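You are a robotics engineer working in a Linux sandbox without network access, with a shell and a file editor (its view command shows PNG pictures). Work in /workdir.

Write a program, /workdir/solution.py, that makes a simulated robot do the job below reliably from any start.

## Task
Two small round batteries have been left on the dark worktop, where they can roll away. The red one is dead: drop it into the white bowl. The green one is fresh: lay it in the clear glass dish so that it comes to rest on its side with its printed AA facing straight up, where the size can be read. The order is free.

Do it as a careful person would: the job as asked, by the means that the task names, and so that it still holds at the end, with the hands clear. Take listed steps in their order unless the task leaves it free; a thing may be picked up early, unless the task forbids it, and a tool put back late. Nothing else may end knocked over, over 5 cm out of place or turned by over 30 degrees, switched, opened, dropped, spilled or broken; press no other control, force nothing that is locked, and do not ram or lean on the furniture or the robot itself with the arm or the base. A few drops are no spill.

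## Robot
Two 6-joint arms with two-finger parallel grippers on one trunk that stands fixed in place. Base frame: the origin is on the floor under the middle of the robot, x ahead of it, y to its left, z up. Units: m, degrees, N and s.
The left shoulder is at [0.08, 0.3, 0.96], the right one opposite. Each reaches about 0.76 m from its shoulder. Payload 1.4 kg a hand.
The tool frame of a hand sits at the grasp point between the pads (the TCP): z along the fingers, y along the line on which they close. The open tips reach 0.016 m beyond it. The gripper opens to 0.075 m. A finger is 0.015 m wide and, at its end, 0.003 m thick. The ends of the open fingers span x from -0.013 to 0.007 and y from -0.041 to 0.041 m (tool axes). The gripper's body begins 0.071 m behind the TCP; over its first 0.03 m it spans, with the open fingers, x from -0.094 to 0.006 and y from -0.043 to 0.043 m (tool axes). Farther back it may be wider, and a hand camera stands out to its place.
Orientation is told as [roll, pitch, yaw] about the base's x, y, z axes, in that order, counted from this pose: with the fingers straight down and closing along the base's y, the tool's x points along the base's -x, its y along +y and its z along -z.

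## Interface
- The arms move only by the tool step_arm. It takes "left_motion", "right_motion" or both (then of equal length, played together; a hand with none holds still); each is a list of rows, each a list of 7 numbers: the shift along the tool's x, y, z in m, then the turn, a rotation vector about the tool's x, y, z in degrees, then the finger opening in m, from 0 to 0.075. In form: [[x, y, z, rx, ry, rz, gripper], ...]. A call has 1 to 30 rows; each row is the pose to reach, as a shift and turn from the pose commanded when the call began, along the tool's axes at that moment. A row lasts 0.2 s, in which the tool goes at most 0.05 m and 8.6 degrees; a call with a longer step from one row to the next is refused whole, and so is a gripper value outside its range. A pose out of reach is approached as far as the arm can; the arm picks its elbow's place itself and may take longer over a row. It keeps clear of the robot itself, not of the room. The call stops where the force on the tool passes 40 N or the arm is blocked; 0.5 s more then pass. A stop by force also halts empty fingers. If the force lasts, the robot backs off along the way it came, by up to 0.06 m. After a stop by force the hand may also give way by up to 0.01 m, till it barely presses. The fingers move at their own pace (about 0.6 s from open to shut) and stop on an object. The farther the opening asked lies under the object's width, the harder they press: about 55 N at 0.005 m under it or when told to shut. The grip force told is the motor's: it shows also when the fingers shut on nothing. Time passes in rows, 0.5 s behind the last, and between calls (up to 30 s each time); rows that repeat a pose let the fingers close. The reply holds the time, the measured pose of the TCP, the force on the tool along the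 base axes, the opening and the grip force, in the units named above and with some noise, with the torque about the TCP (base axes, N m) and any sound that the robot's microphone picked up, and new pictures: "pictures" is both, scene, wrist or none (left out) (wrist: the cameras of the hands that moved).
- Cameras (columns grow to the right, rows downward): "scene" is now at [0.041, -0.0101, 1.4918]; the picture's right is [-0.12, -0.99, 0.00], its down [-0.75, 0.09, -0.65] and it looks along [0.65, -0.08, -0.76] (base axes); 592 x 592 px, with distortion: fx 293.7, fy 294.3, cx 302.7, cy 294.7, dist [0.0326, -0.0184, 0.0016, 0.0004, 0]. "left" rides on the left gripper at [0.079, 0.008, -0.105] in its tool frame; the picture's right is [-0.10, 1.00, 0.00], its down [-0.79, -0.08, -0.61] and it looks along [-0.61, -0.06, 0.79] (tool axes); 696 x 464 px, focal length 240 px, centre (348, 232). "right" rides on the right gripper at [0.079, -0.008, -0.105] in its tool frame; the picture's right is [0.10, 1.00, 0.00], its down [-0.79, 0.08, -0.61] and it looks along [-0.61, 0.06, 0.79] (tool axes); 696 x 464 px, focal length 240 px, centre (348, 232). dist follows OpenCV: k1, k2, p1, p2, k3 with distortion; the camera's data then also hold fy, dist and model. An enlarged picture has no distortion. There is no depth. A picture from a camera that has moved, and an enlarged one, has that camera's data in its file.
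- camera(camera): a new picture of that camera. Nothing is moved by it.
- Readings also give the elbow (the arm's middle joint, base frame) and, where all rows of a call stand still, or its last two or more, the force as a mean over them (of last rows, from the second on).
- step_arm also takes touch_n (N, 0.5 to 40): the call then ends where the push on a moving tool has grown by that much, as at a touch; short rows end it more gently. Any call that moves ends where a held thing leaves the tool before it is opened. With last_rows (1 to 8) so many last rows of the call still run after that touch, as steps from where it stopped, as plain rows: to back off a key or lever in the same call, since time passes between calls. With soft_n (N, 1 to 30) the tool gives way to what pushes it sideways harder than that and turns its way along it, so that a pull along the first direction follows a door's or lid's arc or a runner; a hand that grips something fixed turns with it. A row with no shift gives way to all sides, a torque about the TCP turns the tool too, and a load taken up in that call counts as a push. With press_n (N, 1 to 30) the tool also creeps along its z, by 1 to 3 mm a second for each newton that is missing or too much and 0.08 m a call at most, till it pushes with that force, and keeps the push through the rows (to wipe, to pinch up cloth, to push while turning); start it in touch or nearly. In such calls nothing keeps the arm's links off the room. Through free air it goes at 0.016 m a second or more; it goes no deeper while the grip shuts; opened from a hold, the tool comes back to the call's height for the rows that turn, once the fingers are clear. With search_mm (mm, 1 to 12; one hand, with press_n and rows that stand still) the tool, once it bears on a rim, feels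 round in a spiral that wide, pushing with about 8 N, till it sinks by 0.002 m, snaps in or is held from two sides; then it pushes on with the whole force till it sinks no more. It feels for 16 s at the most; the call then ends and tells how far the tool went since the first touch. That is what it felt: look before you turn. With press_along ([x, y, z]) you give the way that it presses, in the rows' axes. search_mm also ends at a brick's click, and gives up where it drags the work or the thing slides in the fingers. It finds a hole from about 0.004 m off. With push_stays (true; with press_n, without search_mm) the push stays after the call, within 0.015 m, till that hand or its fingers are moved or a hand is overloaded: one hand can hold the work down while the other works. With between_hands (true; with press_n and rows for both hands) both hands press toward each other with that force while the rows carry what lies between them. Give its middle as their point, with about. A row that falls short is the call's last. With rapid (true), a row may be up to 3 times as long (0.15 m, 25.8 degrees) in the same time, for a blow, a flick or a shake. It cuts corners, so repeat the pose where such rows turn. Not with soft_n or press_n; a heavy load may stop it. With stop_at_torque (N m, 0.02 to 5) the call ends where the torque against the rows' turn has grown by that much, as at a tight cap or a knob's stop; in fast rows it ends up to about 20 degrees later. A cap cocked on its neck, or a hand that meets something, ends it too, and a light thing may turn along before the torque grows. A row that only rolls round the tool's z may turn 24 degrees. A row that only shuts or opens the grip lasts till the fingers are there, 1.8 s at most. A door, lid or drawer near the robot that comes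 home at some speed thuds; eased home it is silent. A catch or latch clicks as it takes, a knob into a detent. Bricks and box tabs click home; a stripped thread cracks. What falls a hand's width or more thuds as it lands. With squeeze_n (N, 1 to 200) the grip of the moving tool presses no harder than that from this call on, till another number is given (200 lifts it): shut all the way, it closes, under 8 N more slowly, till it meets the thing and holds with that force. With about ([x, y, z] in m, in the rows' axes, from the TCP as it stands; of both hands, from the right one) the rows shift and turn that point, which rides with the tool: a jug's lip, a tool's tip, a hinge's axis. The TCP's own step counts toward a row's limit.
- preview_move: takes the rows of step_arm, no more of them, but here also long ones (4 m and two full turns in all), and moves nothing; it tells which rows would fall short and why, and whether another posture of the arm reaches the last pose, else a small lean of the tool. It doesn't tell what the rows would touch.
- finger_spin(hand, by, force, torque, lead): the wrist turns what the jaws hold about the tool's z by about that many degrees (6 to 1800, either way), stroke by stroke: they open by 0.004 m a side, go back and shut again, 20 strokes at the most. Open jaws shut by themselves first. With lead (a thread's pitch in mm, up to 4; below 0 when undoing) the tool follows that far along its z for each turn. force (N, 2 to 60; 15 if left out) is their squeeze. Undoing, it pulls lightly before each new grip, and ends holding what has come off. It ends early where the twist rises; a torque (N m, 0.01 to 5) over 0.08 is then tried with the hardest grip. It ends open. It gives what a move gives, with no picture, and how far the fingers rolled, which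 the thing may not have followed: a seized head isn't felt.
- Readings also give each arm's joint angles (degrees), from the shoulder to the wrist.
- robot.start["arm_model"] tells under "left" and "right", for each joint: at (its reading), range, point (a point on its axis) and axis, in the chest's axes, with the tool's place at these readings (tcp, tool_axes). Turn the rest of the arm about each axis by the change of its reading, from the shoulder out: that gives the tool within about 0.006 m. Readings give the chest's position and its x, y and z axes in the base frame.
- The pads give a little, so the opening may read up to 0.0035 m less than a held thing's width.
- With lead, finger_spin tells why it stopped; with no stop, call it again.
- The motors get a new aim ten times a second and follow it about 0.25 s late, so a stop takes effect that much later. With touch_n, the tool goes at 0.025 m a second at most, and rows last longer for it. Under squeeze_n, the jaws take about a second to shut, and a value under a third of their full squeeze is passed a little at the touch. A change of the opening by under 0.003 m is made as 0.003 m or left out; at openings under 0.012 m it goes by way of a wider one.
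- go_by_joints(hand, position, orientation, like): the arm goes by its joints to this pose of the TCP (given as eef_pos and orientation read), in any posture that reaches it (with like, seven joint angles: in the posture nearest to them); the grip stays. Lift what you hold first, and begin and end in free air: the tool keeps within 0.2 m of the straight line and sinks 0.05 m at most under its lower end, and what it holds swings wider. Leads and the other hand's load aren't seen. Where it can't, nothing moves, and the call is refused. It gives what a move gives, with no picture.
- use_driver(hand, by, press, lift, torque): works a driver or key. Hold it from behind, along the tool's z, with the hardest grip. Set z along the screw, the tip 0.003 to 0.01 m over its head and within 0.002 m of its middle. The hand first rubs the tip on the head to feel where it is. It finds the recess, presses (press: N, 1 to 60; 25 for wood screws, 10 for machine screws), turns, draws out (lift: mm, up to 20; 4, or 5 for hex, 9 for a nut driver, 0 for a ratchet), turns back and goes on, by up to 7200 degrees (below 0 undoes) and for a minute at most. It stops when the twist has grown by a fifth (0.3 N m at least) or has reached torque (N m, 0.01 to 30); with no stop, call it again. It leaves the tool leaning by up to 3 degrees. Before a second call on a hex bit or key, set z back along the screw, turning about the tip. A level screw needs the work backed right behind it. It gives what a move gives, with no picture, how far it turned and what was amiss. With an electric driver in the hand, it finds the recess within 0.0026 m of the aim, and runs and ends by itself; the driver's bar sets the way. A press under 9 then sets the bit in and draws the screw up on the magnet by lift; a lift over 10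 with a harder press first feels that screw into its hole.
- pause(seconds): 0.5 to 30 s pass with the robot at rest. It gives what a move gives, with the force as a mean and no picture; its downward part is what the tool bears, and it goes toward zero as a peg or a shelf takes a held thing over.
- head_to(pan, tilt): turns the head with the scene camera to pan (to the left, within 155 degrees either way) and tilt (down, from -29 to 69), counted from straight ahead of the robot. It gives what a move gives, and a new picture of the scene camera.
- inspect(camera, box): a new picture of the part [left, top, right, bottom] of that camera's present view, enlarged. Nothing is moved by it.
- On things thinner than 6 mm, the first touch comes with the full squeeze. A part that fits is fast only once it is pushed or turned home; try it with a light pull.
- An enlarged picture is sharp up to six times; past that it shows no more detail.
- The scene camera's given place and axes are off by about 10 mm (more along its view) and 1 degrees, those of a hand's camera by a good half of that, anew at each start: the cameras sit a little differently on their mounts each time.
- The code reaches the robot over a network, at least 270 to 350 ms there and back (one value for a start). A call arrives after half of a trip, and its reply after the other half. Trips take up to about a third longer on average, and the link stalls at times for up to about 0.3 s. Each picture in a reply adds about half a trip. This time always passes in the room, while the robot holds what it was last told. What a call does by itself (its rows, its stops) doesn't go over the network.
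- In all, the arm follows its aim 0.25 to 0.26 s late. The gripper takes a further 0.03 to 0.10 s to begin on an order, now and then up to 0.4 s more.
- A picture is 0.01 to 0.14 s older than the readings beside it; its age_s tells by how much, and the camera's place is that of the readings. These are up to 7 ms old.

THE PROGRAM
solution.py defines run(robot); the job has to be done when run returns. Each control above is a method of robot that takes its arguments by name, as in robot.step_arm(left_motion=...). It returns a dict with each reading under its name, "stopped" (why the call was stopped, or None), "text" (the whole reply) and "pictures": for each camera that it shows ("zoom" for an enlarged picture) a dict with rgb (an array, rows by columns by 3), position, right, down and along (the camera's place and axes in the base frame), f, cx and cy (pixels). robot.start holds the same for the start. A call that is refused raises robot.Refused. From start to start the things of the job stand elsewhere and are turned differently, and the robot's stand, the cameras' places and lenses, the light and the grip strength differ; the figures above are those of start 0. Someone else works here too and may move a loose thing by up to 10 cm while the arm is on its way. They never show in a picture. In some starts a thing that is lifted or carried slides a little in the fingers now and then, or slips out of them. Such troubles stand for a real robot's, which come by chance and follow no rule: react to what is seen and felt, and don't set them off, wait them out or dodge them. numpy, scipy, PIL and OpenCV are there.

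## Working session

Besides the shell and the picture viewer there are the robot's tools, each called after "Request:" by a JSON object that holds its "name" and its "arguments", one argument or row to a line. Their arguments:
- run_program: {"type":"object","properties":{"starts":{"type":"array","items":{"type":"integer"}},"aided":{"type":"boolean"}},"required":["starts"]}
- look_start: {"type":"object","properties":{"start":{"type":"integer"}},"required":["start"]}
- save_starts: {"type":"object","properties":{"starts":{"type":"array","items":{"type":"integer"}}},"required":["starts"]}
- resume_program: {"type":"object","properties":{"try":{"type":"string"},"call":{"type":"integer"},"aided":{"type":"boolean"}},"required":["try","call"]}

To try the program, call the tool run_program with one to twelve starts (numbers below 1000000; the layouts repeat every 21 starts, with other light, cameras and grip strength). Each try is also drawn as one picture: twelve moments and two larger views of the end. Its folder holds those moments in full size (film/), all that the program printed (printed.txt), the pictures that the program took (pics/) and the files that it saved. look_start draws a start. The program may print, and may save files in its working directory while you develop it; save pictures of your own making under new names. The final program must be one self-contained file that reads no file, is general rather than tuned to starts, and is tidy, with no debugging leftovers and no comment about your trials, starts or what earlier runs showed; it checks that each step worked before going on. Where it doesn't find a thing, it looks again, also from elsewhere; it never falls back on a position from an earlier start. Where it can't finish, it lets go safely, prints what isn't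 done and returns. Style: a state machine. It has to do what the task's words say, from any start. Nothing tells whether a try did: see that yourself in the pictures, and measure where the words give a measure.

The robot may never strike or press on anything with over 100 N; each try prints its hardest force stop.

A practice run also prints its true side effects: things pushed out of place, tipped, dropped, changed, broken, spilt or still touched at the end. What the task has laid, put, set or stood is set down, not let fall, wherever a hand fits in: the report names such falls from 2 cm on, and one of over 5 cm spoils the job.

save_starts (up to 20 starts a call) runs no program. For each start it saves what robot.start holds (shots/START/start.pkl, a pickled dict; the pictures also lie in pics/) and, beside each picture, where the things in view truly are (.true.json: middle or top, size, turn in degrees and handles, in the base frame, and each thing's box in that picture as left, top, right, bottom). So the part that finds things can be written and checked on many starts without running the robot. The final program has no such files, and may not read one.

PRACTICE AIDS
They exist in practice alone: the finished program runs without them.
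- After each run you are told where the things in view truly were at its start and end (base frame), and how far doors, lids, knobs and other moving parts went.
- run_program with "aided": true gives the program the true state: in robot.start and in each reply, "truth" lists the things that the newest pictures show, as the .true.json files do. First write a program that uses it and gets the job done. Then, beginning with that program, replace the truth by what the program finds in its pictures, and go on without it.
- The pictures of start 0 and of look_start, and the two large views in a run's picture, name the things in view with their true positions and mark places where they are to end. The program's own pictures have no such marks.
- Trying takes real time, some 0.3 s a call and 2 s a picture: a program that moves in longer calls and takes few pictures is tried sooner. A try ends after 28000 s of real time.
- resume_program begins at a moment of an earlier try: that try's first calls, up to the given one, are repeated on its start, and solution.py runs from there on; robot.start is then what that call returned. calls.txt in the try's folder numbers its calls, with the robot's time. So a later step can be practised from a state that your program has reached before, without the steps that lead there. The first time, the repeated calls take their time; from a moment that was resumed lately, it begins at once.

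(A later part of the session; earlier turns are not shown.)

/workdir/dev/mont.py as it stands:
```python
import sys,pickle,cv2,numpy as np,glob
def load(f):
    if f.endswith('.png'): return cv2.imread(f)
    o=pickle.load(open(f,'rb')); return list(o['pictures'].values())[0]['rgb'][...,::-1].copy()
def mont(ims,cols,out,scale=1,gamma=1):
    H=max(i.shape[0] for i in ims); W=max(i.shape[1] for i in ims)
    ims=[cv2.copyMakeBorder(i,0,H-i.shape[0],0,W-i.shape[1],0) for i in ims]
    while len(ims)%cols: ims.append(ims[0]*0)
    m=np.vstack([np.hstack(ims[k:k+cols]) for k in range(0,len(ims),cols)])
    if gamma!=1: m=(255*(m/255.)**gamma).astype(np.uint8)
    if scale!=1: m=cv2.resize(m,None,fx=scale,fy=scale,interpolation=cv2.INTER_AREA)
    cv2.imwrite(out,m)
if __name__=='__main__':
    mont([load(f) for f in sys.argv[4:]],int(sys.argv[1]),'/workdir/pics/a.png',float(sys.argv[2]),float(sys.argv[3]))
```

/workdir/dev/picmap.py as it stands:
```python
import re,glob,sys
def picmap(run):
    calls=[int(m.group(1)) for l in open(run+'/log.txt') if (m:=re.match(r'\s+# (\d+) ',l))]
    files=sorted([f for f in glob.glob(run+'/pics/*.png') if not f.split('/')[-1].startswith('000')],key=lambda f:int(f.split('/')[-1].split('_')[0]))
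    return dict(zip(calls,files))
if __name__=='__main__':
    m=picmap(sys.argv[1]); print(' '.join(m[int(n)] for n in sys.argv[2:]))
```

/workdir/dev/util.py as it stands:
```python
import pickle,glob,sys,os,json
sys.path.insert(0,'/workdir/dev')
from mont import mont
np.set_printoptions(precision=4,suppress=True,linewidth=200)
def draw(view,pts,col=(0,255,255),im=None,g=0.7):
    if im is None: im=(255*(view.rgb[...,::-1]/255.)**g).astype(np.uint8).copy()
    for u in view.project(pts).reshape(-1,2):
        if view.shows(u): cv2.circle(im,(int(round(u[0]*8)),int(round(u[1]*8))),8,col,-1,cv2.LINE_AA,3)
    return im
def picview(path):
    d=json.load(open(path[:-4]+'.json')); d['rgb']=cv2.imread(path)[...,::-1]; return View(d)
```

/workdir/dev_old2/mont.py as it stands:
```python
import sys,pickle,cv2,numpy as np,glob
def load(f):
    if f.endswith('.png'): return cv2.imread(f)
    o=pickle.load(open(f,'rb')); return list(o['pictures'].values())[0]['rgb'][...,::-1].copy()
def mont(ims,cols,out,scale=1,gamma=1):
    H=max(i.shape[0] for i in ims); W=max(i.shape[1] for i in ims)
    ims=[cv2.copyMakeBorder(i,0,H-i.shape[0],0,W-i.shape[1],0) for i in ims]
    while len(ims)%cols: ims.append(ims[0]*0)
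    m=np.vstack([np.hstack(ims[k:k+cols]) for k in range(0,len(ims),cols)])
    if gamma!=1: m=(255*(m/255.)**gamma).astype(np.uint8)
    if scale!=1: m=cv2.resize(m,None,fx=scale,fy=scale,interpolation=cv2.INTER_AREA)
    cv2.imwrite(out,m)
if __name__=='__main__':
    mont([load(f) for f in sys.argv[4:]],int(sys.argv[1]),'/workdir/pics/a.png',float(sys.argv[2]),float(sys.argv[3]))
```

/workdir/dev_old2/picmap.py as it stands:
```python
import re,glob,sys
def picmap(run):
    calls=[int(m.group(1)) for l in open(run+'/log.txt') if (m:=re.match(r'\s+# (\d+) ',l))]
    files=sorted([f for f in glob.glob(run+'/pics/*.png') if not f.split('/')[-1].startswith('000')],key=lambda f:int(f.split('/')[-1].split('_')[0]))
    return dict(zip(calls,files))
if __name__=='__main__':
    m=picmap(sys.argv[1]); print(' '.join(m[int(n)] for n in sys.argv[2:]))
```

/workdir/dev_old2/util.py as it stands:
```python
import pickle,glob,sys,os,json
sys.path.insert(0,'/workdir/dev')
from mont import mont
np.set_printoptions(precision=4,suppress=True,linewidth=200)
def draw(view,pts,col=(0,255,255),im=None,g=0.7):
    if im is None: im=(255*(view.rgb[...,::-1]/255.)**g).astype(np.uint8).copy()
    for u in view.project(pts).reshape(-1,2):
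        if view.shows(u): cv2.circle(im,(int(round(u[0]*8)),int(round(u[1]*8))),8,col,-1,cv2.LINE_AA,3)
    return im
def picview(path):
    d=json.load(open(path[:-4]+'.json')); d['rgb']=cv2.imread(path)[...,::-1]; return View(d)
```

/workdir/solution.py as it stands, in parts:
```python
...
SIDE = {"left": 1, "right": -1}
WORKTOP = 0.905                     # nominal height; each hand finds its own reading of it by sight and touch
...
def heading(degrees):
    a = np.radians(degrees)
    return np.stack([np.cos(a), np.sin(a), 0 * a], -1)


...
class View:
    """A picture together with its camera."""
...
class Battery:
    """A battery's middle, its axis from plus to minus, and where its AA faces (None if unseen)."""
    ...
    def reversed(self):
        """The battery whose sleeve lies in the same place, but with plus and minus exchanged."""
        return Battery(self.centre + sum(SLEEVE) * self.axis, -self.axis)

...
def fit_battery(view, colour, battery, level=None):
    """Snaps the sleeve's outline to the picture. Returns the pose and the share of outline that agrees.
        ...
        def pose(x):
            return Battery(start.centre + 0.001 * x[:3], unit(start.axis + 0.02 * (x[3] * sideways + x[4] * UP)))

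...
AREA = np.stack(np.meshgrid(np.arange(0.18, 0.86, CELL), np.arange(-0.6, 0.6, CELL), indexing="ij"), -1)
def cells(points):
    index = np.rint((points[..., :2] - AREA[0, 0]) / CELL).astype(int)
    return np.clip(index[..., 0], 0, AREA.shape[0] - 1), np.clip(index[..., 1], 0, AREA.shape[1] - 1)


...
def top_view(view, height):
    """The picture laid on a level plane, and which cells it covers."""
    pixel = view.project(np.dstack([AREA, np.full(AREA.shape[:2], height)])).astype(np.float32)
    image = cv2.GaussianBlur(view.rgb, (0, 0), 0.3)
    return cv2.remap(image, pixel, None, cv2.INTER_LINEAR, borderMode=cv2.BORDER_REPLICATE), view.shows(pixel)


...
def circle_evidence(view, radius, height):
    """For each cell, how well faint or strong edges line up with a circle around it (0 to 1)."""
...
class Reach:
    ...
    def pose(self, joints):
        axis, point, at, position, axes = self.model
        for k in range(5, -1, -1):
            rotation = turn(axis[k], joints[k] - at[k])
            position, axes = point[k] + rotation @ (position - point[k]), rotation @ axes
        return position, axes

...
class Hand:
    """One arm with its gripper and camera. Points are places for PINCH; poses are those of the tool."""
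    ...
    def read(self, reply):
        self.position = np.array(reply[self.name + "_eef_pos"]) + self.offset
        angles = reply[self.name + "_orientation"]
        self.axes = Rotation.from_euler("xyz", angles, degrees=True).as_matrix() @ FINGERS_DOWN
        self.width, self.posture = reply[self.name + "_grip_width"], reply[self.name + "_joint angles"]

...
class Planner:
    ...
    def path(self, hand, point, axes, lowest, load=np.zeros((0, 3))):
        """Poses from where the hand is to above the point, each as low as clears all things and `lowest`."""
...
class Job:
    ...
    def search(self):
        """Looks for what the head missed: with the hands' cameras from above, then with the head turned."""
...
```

```bash
cd /workdir; sed -n 610,660p runs/016_start136/log.txt | grep -vE "tv |label|roll|0.363" | cut -c1-200; python3 - <<'E'
exec(open('/workdir/solution.py').read()); exec(open('/workdir/dev/util.py').read())
import re
class R: pass
st=pickle.load(open(f'/workdir/shots/7/start.pkl','rb')); r=R(); r.start=st
H={n[0]:Hand(r,n) for n in SIDE}
D=[]
for run in sorted(glob.glob('/workdir/runs/01[34]_*')):
    for l in open(run+'/log.txt'):
        if l.startswith('== '): s=l.split()[1]
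        m=re.match(r'\s+([lr]) .*q \[(.*?)\] lag \[(.*?)\]',l)
        if m and s=='GRASP':
            q=np.array(m.group(2).split(),float); g=np.array(m.group(3).split(),float); re_=H[m.group(1)].reach
            D.append(re_.pose(q+g)[0]-re_.pose(q)[0])
D=np.array(D)*1000; print(len(D),np.percentile(np.linalg.norm(D,axis=1),[50,90,99,100]),np.percentile(D[:,2],[0,1,50,99,100]))
E
python3 dev/mont.py 2 1.0 0.8 $(python3 dev/picmap.py runs/016_start133 $(grep -E "head_to|camera scene" runs/016_start133/log.txt | sed -n '1p;4p' | awk '{print $2}'))
```

```text
  in tool [ 6.9 -2.2 33.7] True
    r 423.8 3 [ 347.3 -170.4  930. ] q [ 20.64  12.02 100.2   62.73  90.77  13.09] lag [-0.11 -0.5   0.26 -0.44 -0.29  0.18] play [-1. -1.  1. -1. -1. -1.] [3.7, 1.6, 0.0] 0.0682
     # 194 inspect right
     fit green [ 347.9 -180.3  920.1] 97.2 0.005 0.93 False caps -1.72
  in tool [1.6 0.  9.9] True
    r 426.9 3 [ 346.5 -169.9  923.9] q [ 20.86  12.15 101.44  61.41  91.01  13.61] lag [ 0.04  0.74  0.99 -1.27  0.4   0.65] play [ 1.  1.  1. -1.  1.  1.] [1.9, -0.1, 5.2] 0.0682
    r 428.1 2 [ 346.5 -170.   923.5] q [ 20.63  11.98 101.74  61.09  90.63  13.48] lag [-0.16  0.98  1.36 -1.75 -0.11  0.1 ] play [-1.  1.  1. -1. -1. -1.] [4.3, 1.7, 8.2] 0.0682
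    r 429.4 2 [ 346.4 -169.6  923.3] q [ 20.8   12.04 101.71  61.11  90.84  13.65] lag [ 0.08  1.16  1.76 -2.26  0.78  0.59] play [ 1.  1.  1. -1.  1.  1.] [2.3, -0.3, 8.9] 0.0682
     # 198 inspect right
     fit green [ 347.5 -179.3  919. ] 97.6 0.007 0.93 False caps -2.84
  in tool [0.6 0.2 4.3] True
    r 431.6 2 [ 346.2 -169.3  923.2] q [ 20.88  11.63 102.2   60.62  90.84  13.62] lag [ 0.1   1.82  1.86 -2.49  0.75 -0.35] play [ 1.   1.   1.  -1.   0.9 -1. ] [3.2, 0.8, 11.3] 0.0682
    r 432.8 2 [ 346.2 -169.3  922.4] q [ 20.88  11.66 102.35  60.44  90.83  13.52] lag [ 0.12  2.39  1.88 -2.61  0.72 -0.55] play [ 1.   1.   1.  -1.   0.8 -1. ] [-0.4, 0.7, 10.5] 0.0682
    r 434.1 2 [ 346.2 -169.   922.2] q [ 20.94  11.69 102.35  60.4   90.83  13.48] lag [ 0.08  2.92  1.89 -2.69  0.7  -0.71] play [ 1.   1.   1.  -1.   0.8 -1. ] [0.9, -1.1, 13.3] 0.0682
     # 202 inspect right
     fit green [ 347.3 -178.9  917.9] 97.8 0.006 0.93 False caps -1.09
  in tool [0.6 0.2 4.3] True
    r 437.1 2 [ 346.3 -169.1  922. ] q [ 20.93  11.72 102.37  60.36  90.81  13.37] lag [ 0.18  3.58  1.97 -2.89  0.66 -0.98] play [ 1.   1.   1.  -1.   0.6 -1. ] [-0.8, -1.4, 16.5] 0.0682
    r 438.4 2 [ 346.4 -169.1  921.7] q [ 20.91  11.93 102.19  60.51  90.75  13.16] lag [ 0.29  3.91  2.33 -3.3   0.73 -0.97] play [ 1.   1.   1.  -1.   0.6 -1. ] [-1.0, -0.5, 17.5] 0.0682
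    r 439.6 2 [ 346.5 -169.2  921.1] q [ 20.95  11.99 102.26  60.41  90.84  13.09] lag [ 0.37  4.18  2.63 -3.61  0.85 -0.9 ] play [ 1.  1.  1. -1.  1. -1.] [-0.7, -1.0, 18.8] 0.0682
     # 206 inspect right
     fit green [ 347.3 -179.   917.4] 98.3 0.009 0.93 False caps -1.89
  in tool [0.7 0.2 4.1] True
  offset right [0.007 0.016 0.004]
    r 441.7 2 [ 346.4 -169.4  921. ] q [ 20.86  12.04 102.14  60.55  90.7   12.91] lag [ 0.3   3.54  2.34 -3.2   0.59 -0.43] play [-0.  0. -0. -0. -0. -0.] [-2.6, -1.4, 16.3] 0.0682
NOTE STOP stopped in row 1 (right hand): the force on the tool passed its limit at 40 N (the readings are from after the stop); the commanded pose is now the measured one []
    r 445.3 4 [ 347.5 -171.2  919.1] q [ 20.82  12.41 102.12  60.42  91.24  12.67] lag [ 0.01 -0.02  0.01  0.02  0.    0.01] play [0. 0. 0. 0. 0. 0.] [0.3, 0.4, 1.2] 0.0496
== CARRY green
      truth [0.341, -0.192, 0.917] -81.0 tilt 13 [0.908, 0.926]
    r 446.8 3 [ 346.2 -171.9  931.9] q [20.77 12.33 99.35 63.98 91.18 12.63] lag [ 0.06 -0.58 -1.03  0.91  0.06  0.05] play [ 0. -1. -1.  1.  0.  0.] [0.0, -0.9, -2.0] 0.0496
     # 211 inspect right
     fit green [ 348.2 -181.6  932.4] 98.2 0.012 1.0 False caps -2.27
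  held [-0.9 -0.  -0.5] [-0.    -1.     0.016] 58.3
    r 450.6 5 [ 346.9 -171.6  970.9] q [20.78 12.29 90.55 73.14 91.22 12.65] lag [ 0.04 -0.82 -0.99  0.79  0.03  0.03] play [ 0.  -0.9 -1.   1.   0.   0. ] [0.6, 0.1, -2.4] 0.0496
    r 453.1 9 [ 366.2 -125.3  975.2] q [ 29.92  26.29  71.57  83.16  90.52 -11.97] lag [ 0.09  0.32 -0.81  0.84  0.1  -0.24] play [ 1.   1.  -1.   0.9  0.6 -1. ] [1.7, 1.1, 0.3] 0.0496
795 [ 4.9278  9.3172 21.8238 44.5698] [-40.1794 -21.7552  -1.5895   9.8789  18.6299]
```

View /workdir/pics/a.png

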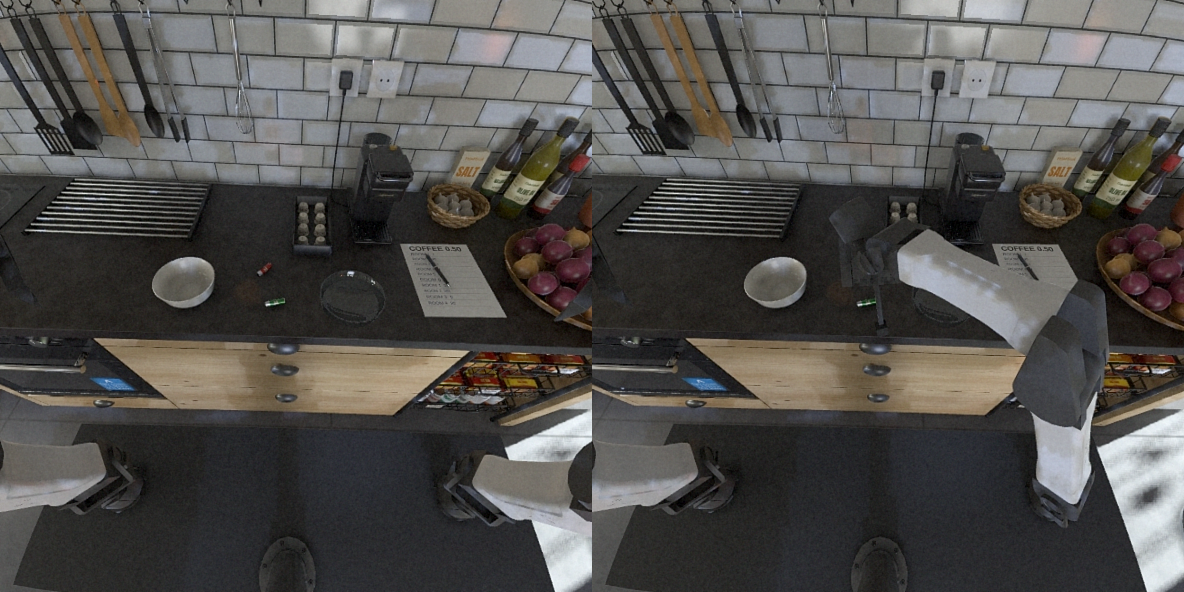

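```bash
cd /workdir; cat dev/util.py | head -40; cat > /tmp/v.py <<'E'
import sys
exec(open('/workdir/solution.py').read()); exec(open('/workdir/dev/util.py').read())
VERBOSE=False
sys.path.insert(0,'/workdir/dev'); from picmap import picmap
import re
tiles=[]
for run,c in (('016_start133',(0.467,0.279)),('014_start112',(0.467,0.279)),('014_start111',(0.468,0.178))):
    run='/workdir/runs/'+run; m=picmap(run)
    n=[int(l.split()[1]) for l in open(run+'/log.txt') if 'head_to' in l][0]
    f=m[n]; d=json.load(open(f[:-4]+'.json')); d['rgb']=cv2.imread(f)[...,::-1]; v=View(d)
    img,_=top_view(v,WORKTOP+0.063)
    for r in (0.066,0.068,0.070,0.072,0.074,0.076):
        e=circle_evidence(v,r,WORKTOP+0.063)*(np.linalg.norm(AREA-c,axis=-1)<0.06); b=np.unravel_index(e.argmax(),e.shape); print(run[-3:],r,AREA[b],round(e[b],2))
    i,j=cells(np.array(c)); t=cv2.resize(img[i-55:i+65,j-55:j+65],None,fx=3.5,fy=3.5,interpolation=cv2.INTER_CUBIC); tiles.append(t[::-1,::-1,::-1])
cv2.imwrite('/workdir/pics/a.png',np.clip(np.hstack(tiles)*1.3,0,255))
E
python3 /tmp/v.py
```

```text
import pickle,glob,sys,os,json
sys.path.insert(0,'/workdir/dev')
from mont import mont
np.set_printoptions(precision=4,suppress=True,linewidth=200)
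def draw(view,pts,col=(0,255,255),im=None,g=0.7):
    if im is None: im=(255*(view.rgb[...,::-1]/255.)**g).astype(np.uint8).copy()
    for u in view.project(pts).reshape(-1,2):
        if view.shows(u): cv2.circle(im,(int(round(u[0]*8)),int(round(u[1]*8))),8,col,-1,cv2.LINE_AA,3)
    return im
def picview(path):
    d=json.load(open(path[:-4]+'.json')); d['rgb']=cv2.imread(path)[...,::-1]; return View(d)
133 0.066 [0.47 0.29] 0.69
133 0.068 [0.472 0.29 ] 0.7
133 0.07 [0.472 0.292] 0.65
133 0.072 [0.496 0.316] 0.62
133 0.074 [0.498 0.308] 0.82
133 0.076 [0.498 0.31 ] 0.93
112 0.066 [0.47 0.27] 0.71
112 0.068 [0.47  0.272] 0.89
112 0.07 [0.47  0.272] 0.93
112 0.072 [0.472 0.272] 0.91
112 0.074 [0.47  0.272] 0.83
112 0.076 [0.46  0.268] 0.7
111 0.066 [0.468 0.19 ] 0.69
111 0.068 [0.472 0.19 ] 0.64
111 0.07 [0.496 0.2  ] 0.7
111 0.072 [0.496 0.2  ] 0.87
111 0.074 [0.496 0.202] 0.92
111 0.076 [0.496 0.204] 0.92[ WARN:0@4.093] global loadsave.cpp:1063 imwrite_ Unsupported depth image for selected encoder is fallbacked to CV_8U.
```

View /workdir/pics/a.png

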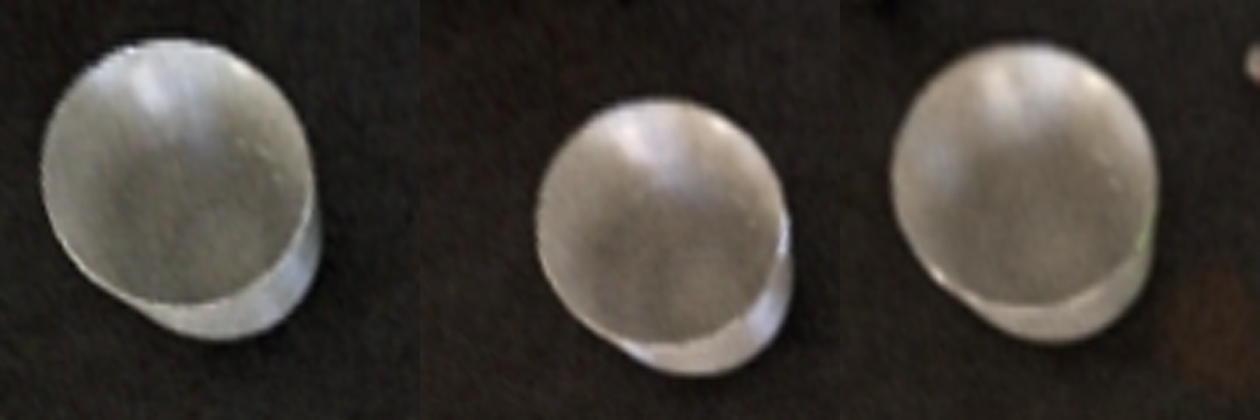

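```bash
cd /workdir; ls shots | tr '\n' ' '; python3 - <<'E'
import json,glob
for s in (0,5,9,26):
    T=json.load(open(glob.glob(f'/workdir/shots/{s}/pics/*scene*.true.json')[0])); T=T if isinstance(T,list) else T['things']
    print([(t['name'],t.get('size')) for t in T if t['name'] in ('white breakfast bowl','glass dish','aa battery')])
E
cat > /tmp/v.py <<'E'
import sys
exec(open('/workdir/solution.py').read()); exec(open('/workdir/dev/util.py').read())
VERBOSE=False
from picmap import picmap
import re
seen=set()
for run in sorted(glob.glob('/workdir/runs/01[346]_*')):
    m=picmap(run); L=open(run+'/log.txt').read().splitlines()
    k=[i for i,l in enumerate(L) if 'head_to' in l][0]; n=int(L[k].split()[1]); v=picview(m[n])
    tr=[np.array(eval(re.search(r'\[.*?\]',l).group(0))) for l in L[k-5:k] if l.strip().startswith('truth')]
    tv={('bowl' if 'bowl' in l else 'dish'):np.array(eval(re.search(r'\[.*?\]',l).group(0)))[:2] for l in L[:k] if l.strip().startswith('tv')}
    P=[];Q=[];info=[]
    for name,circ in (('bowl',[(0.071,0.063,1.0)]),('dish',[(0.082,0.046,0.6),(0.073,0.005,0.4)])):
        best=(0,)
        for s in np.arange(0.94,1.11,0.01):
            e=sum(w*circle_evidence(v,r*s,WORKTOP+h) for r,h,w in circ)*(np.linalg.norm(AREA-tv[name],axis=-1)<0.07); b=np.unravel_index(e.argmax(),e.shape)
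            best=max(best,(e[b],s,tuple(AREA[b])))
        P.append(tv[name]);Q.append(best[2]);info.append(f'{name} s{best[1]:.2f} q{best[0]:.2f}')
    zs=[]
    for i in range(k,k+12):
        mm=re.match(r'\s+fit (\w+) \[(.*?)\] (\S+) \S+ (\S+) \w+ caps (\S+)',L[i])
        if L[i].startswith('=='): break
        if 'inspect' in L[i]: z=picview(m[int(L[i].split()[1])])
        if mm and float(mm.group(4))>0.8:
            b=Battery(np.array(mm.group(2).split(),float)/1000,heading(float(mm.group(3))))
            if float(mm.group(5))<0: b=b.reversed()
            t=min(tr,key=lambda t:np.linalg.norm(t-b.centre)); P.append(t[:2]);Q.append(b.centre[:2])
            f,q=fit_battery(z,mm.group(1),b); zs.append(np.linalg.norm(b.centre-z.position)/np.linalg.norm(f.centre-z.position))
    P=np.array(P)@[1,1j];Q=np.array(Q)@[1,1j]; p=P-P.mean();q=Q-Q.mean(); a=(q*p.conj()).sum()/(abs(p)**2).sum()
    print(run[-3:],*info,'bat',np.round(zs,3),f'| scale {abs(a):.3f} rot {np.degrees(np.angle(a)):.1f} shift',np.round((Q.mean()-P.mean())*1000),'res',np.round(abs(q-a*p)*1000))
E
python3 /tmp/v.py
```

```text
0 1 10 11 12 13 14 15 16 17 18 19 2 20 3 4 5 6 7 8 9 [('aa battery', [0.05, 0.014, 0.015]), ('glass dish', [0.091, 0.091]), ('aa battery', [0.05, 0.014, 0.015]), ('white breakfast bowl', [0.144, 0.14, 0.063]), ('glass dish', [0.164, 0.156, 0.046])]
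[('aa battery', [0.05, 0.014, 0.015]), ('glass dish', [0.091, 0.091]), ('aa battery', [0.05, 0.014, 0.015]), ('white breakfast bowl', [0.144, 0.14, 0.063]), ('glass dish', [0.164, 0.156, 0.046])]
[('aa battery', [0.05, 0.014, 0.015]), ('glass dish', [0.091, 0.091]), ('aa battery', [0.05, 0.014, 0.015]), ('glass dish', [0.164, 0.156, 0.046]), ('white breakfast bowl', [0.144, 0.14, 0.063])]
105 bowl s0.99 q0.94 dish s0.97 q0.57 bat [] | scale 0.979 rot -0.9 shift (-6+3j) res [0. 0.]
106 bowl s1.03 q0.94 dish s1.02 q0.55 bat [1.043 1.003] | scale 1.022 rot -0.5 shift (2+6j) res [2. 4. 3. 8.]
107 bowl s1.00 q0.93 dish s1.03 q0.61 bat [1.036 1.038] | scale 1.034 rot 0.8 shift (1-2j) res [2. 3. 3. 7.]
108 bowl s1.03 q0.93 dish s1.01 q0.59 bat [1.019 1.015] | scale 1.020 rot -0.8 shift (1+10j) res [3. 2. 5. 2.]
109 bowl s0.98 q0.95 dish s0.98 q0.60 bat [] | scale 0.979 rot -0.7 shift (-8-8j) res [0. 0.]
110 bowl s1.00 q0.92 dish s0.98 q0.53 bat [] | scale 0.974 rot -0.5 shift (-15-29j) res [0. 0.]
111 bowl s1.06 q0.93 dish s1.03 q0.61 bat [1.03  1.021] | scale 1.036 rot -1.5 shift (23+18j) res [1. 0. 0. 1.]
112 bowl s0.99 q0.93 dish s0.97 q0.53 bat [0.994 0.968] | scale 0.991 rot -0.6 shift (1-4j) res [1. 1. 0. 2.]
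113 bowl s1.03 q0.92 dish s1.02 q0.59 bat [1.038 1.047] | scale 1.019 rot -0.3 shift (25+12j) res [1. 1. 1. 1.]
114 bowl s1.00 q0.90 dish s0.99 q0.52 bat [1.009 1.024] | scale 1.005 rot -0.7 shift (-8+5j) res [1. 0. 2. 1.]
115 bowl s0.99 q0.93 dish s1.00 q0.59 bat [1.035 0.992] | scale 0.999 rot -0.8 shift (5+1j) res [1. 0. 1. 1.]
116 bowl s1.00 q0.92 dish s0.99 q0.63 bat [0.996 1.015] | scale 0.994 rot 0.6 shift (2-6j) res [1. 0. 1. 0.]
117 bowl s0.99 q0.94 dish s0.96 q0.59 bat [1.006] | scale 0.979 rot 0.4 shift (-6-1j) res [1. 0. 1.]
118 bowl s0.99 q0.94 dish s0.97 q0.63 bat [0.97] | scale 0.980 rot -0.1 shift (-2+2j) res [0. 0. 0.]
133 bowl s1.08 q0.94 dish s1.01 q0.50 bat [1.055 1.033] | scale 1.051 rot -2.5 shift (21+18j) res [2. 2. 1. 4.]
135 bowl s1.02 q0.94 dish s1.03 q0.63 bat [1.032 1.038] | scale 1.020 rot 0.5 shift (9-11j) res [0. 0. 0. 0.]
136 bowl s1.07 q0.94 dish s1.00 q0.65 bat [1.064 1.012] | scale 1.033 rot -0.8 shift (19+31j) res [5. 2. 4. 2.]Traceback (most recent call last):
  File "<stdin>", line 3, in <module>
IndexError: list index out of range
```

```bash
cd /workdir; ls; ls dev; wc -l dev/p*.py; cat dev/build.sh; cat dev/p1_base.py
```

```text
__pycache__
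dev
dev_old1
dev_old2
pics
runs
shots
solution.py
start0
bench.py
bench2.py
build.sh
collect.py
debug.py
ed.py
exp1.py
kin.py
lib0.py
mont.py
p1_base.py
p2_battery.py
p3_label.py
p4_vessel.py
p5_arm.py
p6_plan.py
p7_job.py
picmap.py
plan_test.py
rel.py
rows.py
story.py
util.py
  116 dev/p1_base.py
  152 dev/p2_battery.py
   56 dev/p3_label.py
   88 dev/p4_vessel.py
  266 dev/p5_arm.py
  209 dev/p6_plan.py
  425 dev/p7_job.py
    7 dev/picmap.py
   36 dev/plan_test.py
 1355 total
#!/bin/bash
# usage: build.sh dev|final
cd /workdir
P="dev/p1_base.py dev/p2_battery.py dev/p3_label.py dev/p4_vessel.py dev/p5_arm.py dev/p6_plan.py dev/p7_job.py"
if [ "$1" = final ]; then cat $P | grep -v '# DEV$' > solution.py; else cat $P dev/debug.py > solution.py; fi
python3 -m py_compile solution.py && wc -l solution.py
"""Drops the red battery into the white bowl and lays the green one in the glass dish with its AA up.

The head camera surveys the worktop and a hand camera guides each grasp. The green battery is held by its
two ends, so that tilting the hand rolls it; where one tilt is not enough, it is set down and taken again.
"""
from collections import namedtuple
from enum import Enum, auto

import cv2
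import numpy as np
from scipy import ndimage, stats
from scipy.optimize import least_squares
from scipy.spatial.transform import Rotation

UP = np.array([0.0, 0.0, 1.0])
FINGERS_DOWN = np.diag([-1.0, 1.0, -1.0])
SIDE = {"left": 1, "right": -1}

WORKTOP = 0.905                     # nominal height; each hand finds its own reading of it by sight and touch
RADIUS, HALF_LENGTH = 0.0071, 0.0252
SLEEVE = (-0.0142, 0.0243)          # coloured part, along the axis from the plus to the minus end


def unit(v):
    return v / np.linalg.norm(v, axis=-1, keepdims=True)


def wrap(angle):
    return (angle + 180.0) % 360.0 - 180.0


def heading(degrees):
    a = np.radians(degrees)
    return np.stack([np.cos(a), np.sin(a), 0 * a], -1)


def bearing(v):
    return np.degrees(np.arctan2(v[..., 1], v[..., 0]))


def roll_of(axis, face):
    """The angle about a lying battery's axis by which `face` is turned away from up."""
    return np.degrees(np.arctan2((np.cross(UP, face) * axis).sum(-1), face[..., 2]))


def turn(axis, degrees):
    return Rotation.from_rotvec(unit(np.asarray(axis, float)) * degrees, degrees=True).as_matrix()


def turn_between(a, b):
    """The smallest rotation that takes direction a to direction b."""
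    return Rotation.align_vectors([b], [a])[0].as_matrix()


def hand_axes(yaw, tilt):
    """Tool axes with a level closing line; a positive tilt lowers the hand camera."""
    yaw, tilt = np.broadcast_arrays(yaw, tilt)
    angles = np.stack([yaw, -tilt], -1).reshape(-1, 2)
    axes = Rotation.from_euler("ZY", angles, degrees=True).as_matrix() @ FINGERS_DOWN
    return axes.reshape(yaw.shape + (3, 3))


def yaw_and_tilt(axes):
    yaw = bearing(axes[:, 1]) - 90
    return yaw, np.degrees(np.arctan2(axes[:, 2] @ heading(yaw), -axes[2, 2]))


class View:
    """A picture together with its camera."""

    def __init__(self, picture):
        self.rgb = np.asarray(picture["rgb"], np.float32)
        self.position = np.array(picture["position"], float)
        axes = np.array([picture[k] for k in ("right", "down", "along")], float)
        self.axes = Rotation.from_matrix(axes).as_matrix()
        self.f = np.array([picture["f"], picture.get("fy", picture["f"])], float)
        self.centre = np.array([picture["cx"], picture["cy"]], float) - 0.5
        self.dist = np.array(picture.get("dist", np.zeros(5)), float)
        self.size = np.array(self.rgb.shape[1::-1])

    def _distort(self, p):
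        k1, k2, p1, p2, k3 = self.dist
        x, y = p[..., 0], p[..., 1]
        r2 = np.minimum(x * x + y * y, 3.0)
        gain = 1 + r2 * (k1 + r2 * (k2 + r2 * k3))
        return np.stack([x * gain + 2 * p1 * x * y + p2 * (r2 + 2 * x * x),
                         y * gain + 2 * p2 * x * y + p1 * (r2 + 2 * y * y)], -1)

    def project(self, points):
        local = (points - self.position) @ self.axes.T
        flat = local[..., :2] / np.maximum(local[..., 2:], 1e-3)
        return (self._distort(flat) if self.dist.any() else flat) * self.f + self.centre

    def ray(self, pixel):
        seen = (np.asarray(pixel, float) - self.centre) / self.f
        flat = seen.copy()
        for _ in range(8):
            flat += seen - self._distort(flat)
        return unit(np.concatenate([flat, np.ones_like(flat[..., :1])], -1) @ self.axes)

    def on_level(self, pixel, height):
        ray = self.ray(pixel)
        return self.position + ray * (height - self.position[2]) / np.minimum(ray[..., 2:], -1e-3)

    def shows(self, pixel, margin=0):
        return ((pixel >= margin) & (pixel <= self.size - 1 - margin)).all(-1)


def zoom_box(pixel, frame, zoom):
    size = np.round(frame / zoom)
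    corner = np.clip(np.round(pixel - size / 2), 0, frame - size)
    return [int(v) for v in (*corner, *(corner + size))]


def sample(image, pixel):
    return ndimage.map_coordinates(image, [pixel[..., 1], pixel[..., 0]], order=1, mode="nearest")
```

```bash
cd /workdir; cat dev/p2_battery.py dev/p3_label.py dev/p4_vessel.py
```

```text
# ---------------------------------------------------------------- seeing a battery

class Battery:
    """A battery's middle, its axis from plus to minus, and where its AA faces (None if unseen)."""

    def __init__(self, centre, axis, face=None):
        self.centre, self.axis, self.face = centre, axis, face

    def roll(self):
        return roll_of(self.axis, self.face)

    def reversed(self):
        """The battery whose sleeve lies in the same place, but with plus and minus exchanged."""
        return Battery(self.centre + sum(SLEEVE) * self.axis, -self.axis)

    def spine(self):
        return self.centre + np.linspace(-HALF_LENGTH, HALF_LENGTH, 11)[:, None] * self.axis

    def surface(self, eye, along, around):
        """Barrel points; `around` counts in degrees from the side that faces the eye."""
        front = eye - self.centre
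        front = unit(front - self.axis * (front @ self.axis))
        along, around = np.broadcast_arrays(along, np.radians(around))
        normal = np.cos(around)[..., None] * front + np.sin(around)[..., None] * np.cross(self.axis, front)
        return self.centre + along[..., None] * self.axis + RADIUS * normal

    def outline(self, eye, count=14):
        """The border of the coloured sleeve as seen from the eye: two flanks and two arcs."""
        graze = np.degrees(np.arccos(min(0.9, RADIUS / np.linalg.norm(np.cross(eye - self.centre, self.axis)))))
        share = (np.arange(count) + 0.5) / count
        along, around = SLEEVE[0] + share * (SLEEVE[1] - SLEEVE[0]), (2 * share - 1) * graze
        same = np.ones(count)
        return self.surface(eye, np.array([along, same * SLEEVE[1], along[::-1], same * SLEEVE[0]]),
                            np.array([-graze * same, around, graze * same, -around]))


def colourfulness(view, colour):
    red, green, blue = np.moveaxis(view.rgb, -1, 0)
    return green - np.maximum(red, blue) if colour == "green" else red - np.maximum(green, blue)


def colour_blobs(view, colour, join):
    """Masks of the strongly coloured patches, the largest first."""
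    strength = cv2.GaussianBlur(colourfulness(view, colour), (0, 0), 0.6)
    share = strength / (cv2.GaussianBlur(view.rgb.max(-1), (0, 0), 0.6) + 10)
    mask = ((strength > 8) & (share > (0.13 if colour == "green" else 0.36))).astype(np.uint8)
    kernel = cv2.getStructuringElement(cv2.MORPH_ELLIPSE, (2 * join + 1,) * 2)
    count, labels, sizes, _ = cv2.connectedComponentsWithStats(cv2.morphologyEx(mask, cv2.MORPH_CLOSE, kernel))
    order = 1 + np.argsort(-sizes[1:count, cv2.CC_STAT_AREA])
    return [labels == k for k in order[:40] if sizes[k, cv2.CC_STAT_AREA] >= 5]


def moments(polygon):
    m = cv2.moments(np.asarray(polygon, np.float32).reshape(-1, 2))
    area = max(m["m00"], 1e-6)
    spread = np.array([m["mu20"], m["mu11"], m["mu11"], m["mu02"]]) / area ** 2
    return area, np.array([m["m10"], m["m01"]]) / area, spread


def guess_battery(view, blob, axes):
    """The pose, among the given axes, whose sleeve has the blob's size and shape."""
    area, middle, spread = moments(cv2.convexHull(np.argwhere(blob)[:, ::-1].astype(np.int32)))
    ray = view.ray(middle)
    sleeve_middle = view.position + 0.2 * ray
    shapes = []
    for axis in axes:
        trial = Battery(sleeve_middle - axis * np.mean(SLEEVE), axis)
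        shapes.append(moments(cv2.convexHull(
            view.project(trial.outline(view.position, 6)).reshape(-1, 2).astype(np.float32))))
    best = int(np.argmin([np.linalg.norm(shape[2] - spread) for shape in shapes]))
    distance = 0.2 * np.sqrt(shapes[best][0] / area)
    sleeve_middle = view.position + distance * ray + 0.2 * (ray - view.ray(shapes[best][1]))
    return Battery(sleeve_middle - axes[best] * np.mean(SLEEVE), axes[best])


def cap_contrast(view, battery):
    """How strongly stripes along the barrel show where the metal cap of the plus end should be."""
    across = RADIUS * unit(np.cross(battery.axis, view.position - battery.centre))
    points = (battery.centre + np.linspace(-0.0225, -0.016, 9)[:, None, None] * battery.axis
              + np.linspace(-1.5, 1.5, 13)[:, None] * across)
    profile = np.median(np.sqrt(sample(view.rgb.mean(-1), view.project(points)) + 5), 0)
    return np.log(np.abs(np.diff(profile, 2)).sum() + 0.01)


def edge_offsets(image, points, normals, reach):
    """How far along each normal the image falls most steeply, and by how much."""
    steps = np.arange(-reach - 1, reach + 1.1, 0.5)
    profile = sample(image, points[..., None, :] + steps[:, None] * normals[..., None, :])
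    fall = profile[..., :-2] - profile[..., 2:]
    peak = fall[..., 1:-1].argmax(-1)[..., None] + 1
    before, at, after = (np.take_along_axis(fall, peak + k, -1)[..., 0] for k in (-1, 0, 1))
    fine = np.clip((after - before) / np.maximum(2 * (2 * at - before - after), 1e-6), -0.5, 0.5)
    return steps[1:-1][peak[..., 0]] + 0.5 * fine, at


def fit_battery(view, colour, battery, level=None):
    """Snaps the sleeve's outline to the picture. Returns the pose and the share of outline that agrees.

    The axis is drawn towards lying level, and the middle towards the height `level` if given.
    The colour's bleeding past the true edge is fitted along with the pose.
    """
    strength = colourfulness(view, colour)
    radius = RADIUS * view.f[0] / np.linalg.norm(battery.centre - view.position)
    image = cv2.GaussianBlur(np.sqrt(np.maximum(strength, 0) + 6), (0, 0), 0.5 + radius / 60)
    noise = 0.25 + radius / 120
    for reach in (0.5, 0.3, 0.15, 0.1):
        points = view.project(battery.outline(view.position))
        tangents = unit(np.gradient(points, axis=1))
        normals = tangents[..., ::-1] * [1, -1]
        normals *= np.sign((normals[0, 0] @ (points[0, 0] - points[2, -1])))
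        offsets, falls = edge_offsets(image, points, normals, max(2.0, round(reach * radius)))
        edges = points + offsets[..., None] * normals
        weights = np.clip(falls / max(np.median(falls), 0.05), 0, 1) * view.shows(points, 2)
        start, sideways = battery, unit(np.cross(UP, battery.axis))

        def pose(x):
            return Battery(start.centre + 0.001 * x[:3], unit(start.axis + 0.02 * (x[3] * sideways + x[4] * UP)))

        def misses(x):
            return ((view.project(pose(x).outline(view.position)) - edges) * normals).sum(-1) + x[5]

        def residuals(x):
            miss = misses(x) / noise
            robust = np.sign(miss) * np.sqrt(np.log1p(miss ** 2)) * weights
            lying = pose(x).axis[2] / (0.05 if level is None else 0.005)
            height = 0.0 if level is None else (pose(x).centre[2] - level) / 0.001
            return np.r_[robust.ravel(), lying, height, x[5] / 0.3]

        x = least_squares(residuals, np.zeros(6), method="lm", max_nfev=120).x
        battery = pose(x)
    return battery, float(np.mean((np.abs(misses(x)) < 3 * noise) & (weights > 0.3) & (falls > 0.15)))


def sight_battery(view, colour, near, level=None, trust=0.25):
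    """The battery that best fits an enlarged picture, and the quality of the fit.

    `near` is the expected pose, tried beside the blobs; `trust` is its say in which end is which.
    """
    radius = RADIUS * view.f[0] / np.linalg.norm(near.centre - view.position)
    blobs = [blob for blob in colour_blobs(view, colour, int(radius / 4) + 1)[:3] if blob.sum() > 1.5 * radius ** 2]
    guesses = [guess_battery(view, blob, heading(np.arange(0.0, 180.0, 5.0))) for blob in blobs] + [near]
    best, best_quality = near, 0.0
    for guess in guesses:
        battery, quality = fit_battery(view, colour, guess, level)
        if VERBOSE: print("     fit", colour, np.round(battery.centre * 1000, 1), np.round(bearing(battery.axis), 1), np.round(battery.axis[2], 3), round(quality, 2), guess is near, "caps", round(cap_contrast(view, battery) - cap_contrast(view, battery.reversed()), 2))  # DEV
        if quality > best_quality and abs(battery.centre[2] - near.centre[2]) < 0.04:
            best, best_quality = battery, quality
        if best_quality > 0.8:
            break
    return max(best, best.reversed(), key=lambda b: cap_contrast(view, b) + trust * b.axis @ near.axis), best_quality


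ALONG = np.arange(-0.013, 0.023, 0.0002)
AROUND = np.arange(-70, 71)
OVERREAD = 3.2                      # degrees by which print on a barrel seen from its side reads as turned away


def label_pattern():
    """The white print on the unrolled sleeve: a row per degree, the AA's middle in row 180."""
    sheet = np.zeros((360, len(ALONG)), np.float32)

    def fill(corners, value):
        points = [((0.001 * mm - ALONG[0]) / 0.0002, 180 + degrees) for mm, degrees in corners]
        cv2.fillPoly(sheet, [np.int32(np.round(8 * np.array(points)))], value, shift=3)

    for middle in (-1.0, 4.6):
        fill([(middle - 2.6, 40), (middle - 1.6, -40), (middle + 1.6, -40), (middle + 2.6, 40)], 1)
        fill([(middle - 0.35, 14), (middle, -22), (middle + 0.35, 14)], 0)
        fill([(middle - 0.55, 40), (middle - 0.45, 29), (middle + 0.45, 29), (middle + 0.55, 40)], 0)
    spans = (-9.9, -8.9), (-8.2, -3.5), (-2.9, 0.9), (1.8, 5.9), (6.6, 10.5), (11.4, 15.4), (15.4, 19.8)
    for letter, span in zip("IONBURY", spans):
        glyph = cv2.putText(np.zeros((90, 90), np.uint8), letter, (10, 70), cv2.FONT_HERSHEY_SIMPLEX, 2, 1, 9)
        left, top, width, height = cv2.boundingRect(glyph)
        first, last = np.searchsorted(ALONG, 0.001 * np.array(span))
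        sheet[231:270, first:last] = cv2.resize(np.float32(glyph[top:top + height, left:left + width]),
                                                (int(last - first), 39), interpolation=cv2.INTER_AREA)
    return sheet


def lettering(sheet):
    """Keeps what changes along the barrel within a few millimetres, as print does and highlights do not."""
    return ndimage.gaussian_filter(sheet, (1.5, 1.5)) - ndimage.gaussian_filter(sheet, (1.5, 20))


LABEL = lettering(label_pattern())


def read_label(view, battery):
    """The direction in which the AA faces, and whether any print was seen.

    With no print in sight, the direction is the middle of those that would hide it.
    """
    pixel = view.project(battery.surface(view.position, ALONG, AROUND[:, None]))
    red, green = (sample(view.rgb[..., k], pixel) for k in (0, 1))
    greenness = np.clip((green - red) / (green + 10), 0, 1)
    plain = ndimage.gaussian_filter(np.percentile(greenness, 80, axis=1), 2)[:, None]
    weight = np.cos(np.radians(AROUND))[:, None] ** 2 * view.shows(pixel)
    seen = -lettering(greenness)
    angles = np.arange(-180, 180)
    expected = 0.8 * plain * LABEL[(180 + AROUND - angles[:, None]) % 360]
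    gain = (weight * expected * (2 * seen - expected)).sum((1, 2)) / (weight * plain ** 2).sum()
    printed = gain.max() > 0.0006
    angle = angles[gain.argmax()] if printed else 155.0
    angle -= OVERREAD * unit(np.cross(UP, battery.centre - view.position)) @ battery.axis
    if VERBOSE: print("label", angle, gain.max())  # DEV
    return unit(battery.surface(view.position, np.array(0.0), angle) - battery.centre), printed


# ---------------------------------------------------------------- seeing the bowl, the dish and the worktop

CELL = 0.002
AREA = np.stack(np.meshgrid(np.arange(0.18, 0.86, CELL), np.arange(-0.6, 0.6, CELL), indexing="ij"), -1)


def cells(points):
    index = np.rint((points[..., :2] - AREA[0, 0]) / CELL).astype(int)
    return np.clip(index[..., 0], 0, AREA.shape[0] - 1), np.clip(index[..., 1], 0, AREA.shape[1] - 1)


def disc(radius):
    return cv2.getStructuringElement(cv2.MORPH_ELLIPSE, (2 * round(radius / CELL) + 1,) * 2)


def footprint(points, spare):
    """The cells within `spare` of the points' convex hull."""
    corners = cv2.convexHull(np.int32(np.stack(cells(points)[::-1], -1)))
    return cv2.dilate(cv2.fillConvexPoly(np.zeros(AREA.shape[:2], np.uint8), corners, 1), disc(spare)) > 0


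def top_view(view, height):
    """The picture laid on a level plane, and which cells it covers."""
    pixel = view.project(np.dstack([AREA, np.full(AREA.shape[:2], height)])).astype(np.float32)
    image = cv2.GaussianBlur(view.rgb, (0, 0), 0.3)
    return cv2.remap(image, pixel, None, cv2.INTER_LINEAR, borderMode=cv2.BORDER_REPLICATE), view.shows(pixel)


def slopes(image, blur):
    return np.gradient(cv2.GaussianBlur(np.log(image.mean(-1) + 5), (0, 0), blur))


def circle_evidence(view, radius, height):
    """For each cell, how well faint or strong edges line up with a circle around it (0 to 1)."""
    image, seen = top_view(view, height)
    gx, gy = slopes(image, 0.7)
    scale = seen / (gx * gx + gy * gy + 0.012 ** 2)
    reach = int(radius / CELL) + 5
    x, y = np.mgrid[-reach:reach + 1, -reach:reach + 1] * CELL
    ring = np.exp(-0.5 * ((np.hypot(x, y) - radius) / 0.0015) ** 2)
    twice = 2 * np.arctan2(y, x)
    parts = ((gx * gx - gy * gy, np.cos(twice)), (2 * gx * gy, np.sin(twice)))
    return sum(cv2.filter2D(np.float32(part * scale), -1, np.float32(ring * wave / ring.sum()),
                            borderType=cv2.BORDER_CONSTANT) for part, wave in parts)


class Vessel:
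    """A round vessel: its wall as (radius, height) from floor to rim, and the circles that show of it."""

    def __init__(self, name, wall, circles, white, least_score):
        self.name, self.wall, self.circles = name, np.array(wall), circles
        self.white, self.least_score = white, least_score
        self.floor, (self.radius, self.height) = wall[0][1], wall[-1]
        self.centre = None

    def holds(self, point):
        return self.centre is not None and np.linalg.norm(point[:2] - self.centre) < self.radius - RADIUS

    def rim(self):
        return np.r_[self.centre, WORKTOP + self.height] + self.radius * heading(np.arange(0.0, 360.0, 15.0))

    def find(self, view, within=np.inf):
        """The vessel's middle in this picture, no farther than `within` from its last place, or None."""
        score = sum(weight * circle_evidence(view, radius, WORKTOP + height) for radius, height, weight in self.circles)
        image, _ = top_view(view, WORKTOP + self.height)
        pale = cv2.blur(np.float32(image.min(-1) > 1.6 * np.percentile(view.rgb.mean(-1), 25)), (45, 45))
        tinted = cv2.blur(np.float32(np.ptp(image, axis=-1) > 0.4 * image.max(-1) + 4), (45, 45))
        score = score * (1 - tinted) * np.clip(2 * pale if self.white else 3 - 3 * pale, 0, 1)
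        if self.centre is not None:
            score = score * (np.linalg.norm(AREA - self.centre, axis=-1) < within)
        best = np.unravel_index(score.argmax(), score.shape)
        if VERBOSE: print("     vessel", self.name, AREA[best], round(score[best], 2), "old", None if self.centre is None else round(score[cells(self.centre)], 2))  # DEV
        return AREA[best] if score[best] > self.least_score else None


def bare_worktop(view):
    """The largest plain, dark stretch in the picture, and each cell's distance behind its front edge."""
    image, seen = top_view(view, WORKTOP)
    steep, grey = np.hypot(*slopes(image, 1.5)), cv2.blur(image.mean(-1), (5, 5))
    shade = grey / np.percentile(grey[seen], 35)
    plain = seen & (steep < 3.5 * np.median(steep[np.abs(shade - 1) < 0.2])) & (shade > 0.55) & (shade < 1.8)
    labels = cv2.connectedComponents(cv2.morphologyEx(np.uint8(plain), cv2.MORPH_OPEN, disc(0.008)), connectivity=4)[1]
    bare = labels == 1 + np.bincount(labels.ravel())[1:].argmax()
    columns = np.flatnonzero(bare.any(0))[::5]
    slope, front = stats.siegelslopes(AREA[bare.argmax(0)[columns], 0, 0], AREA[0, columns, 1])
    return bare, AREA[..., 0] - front - slope * AREA[..., 1]
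```

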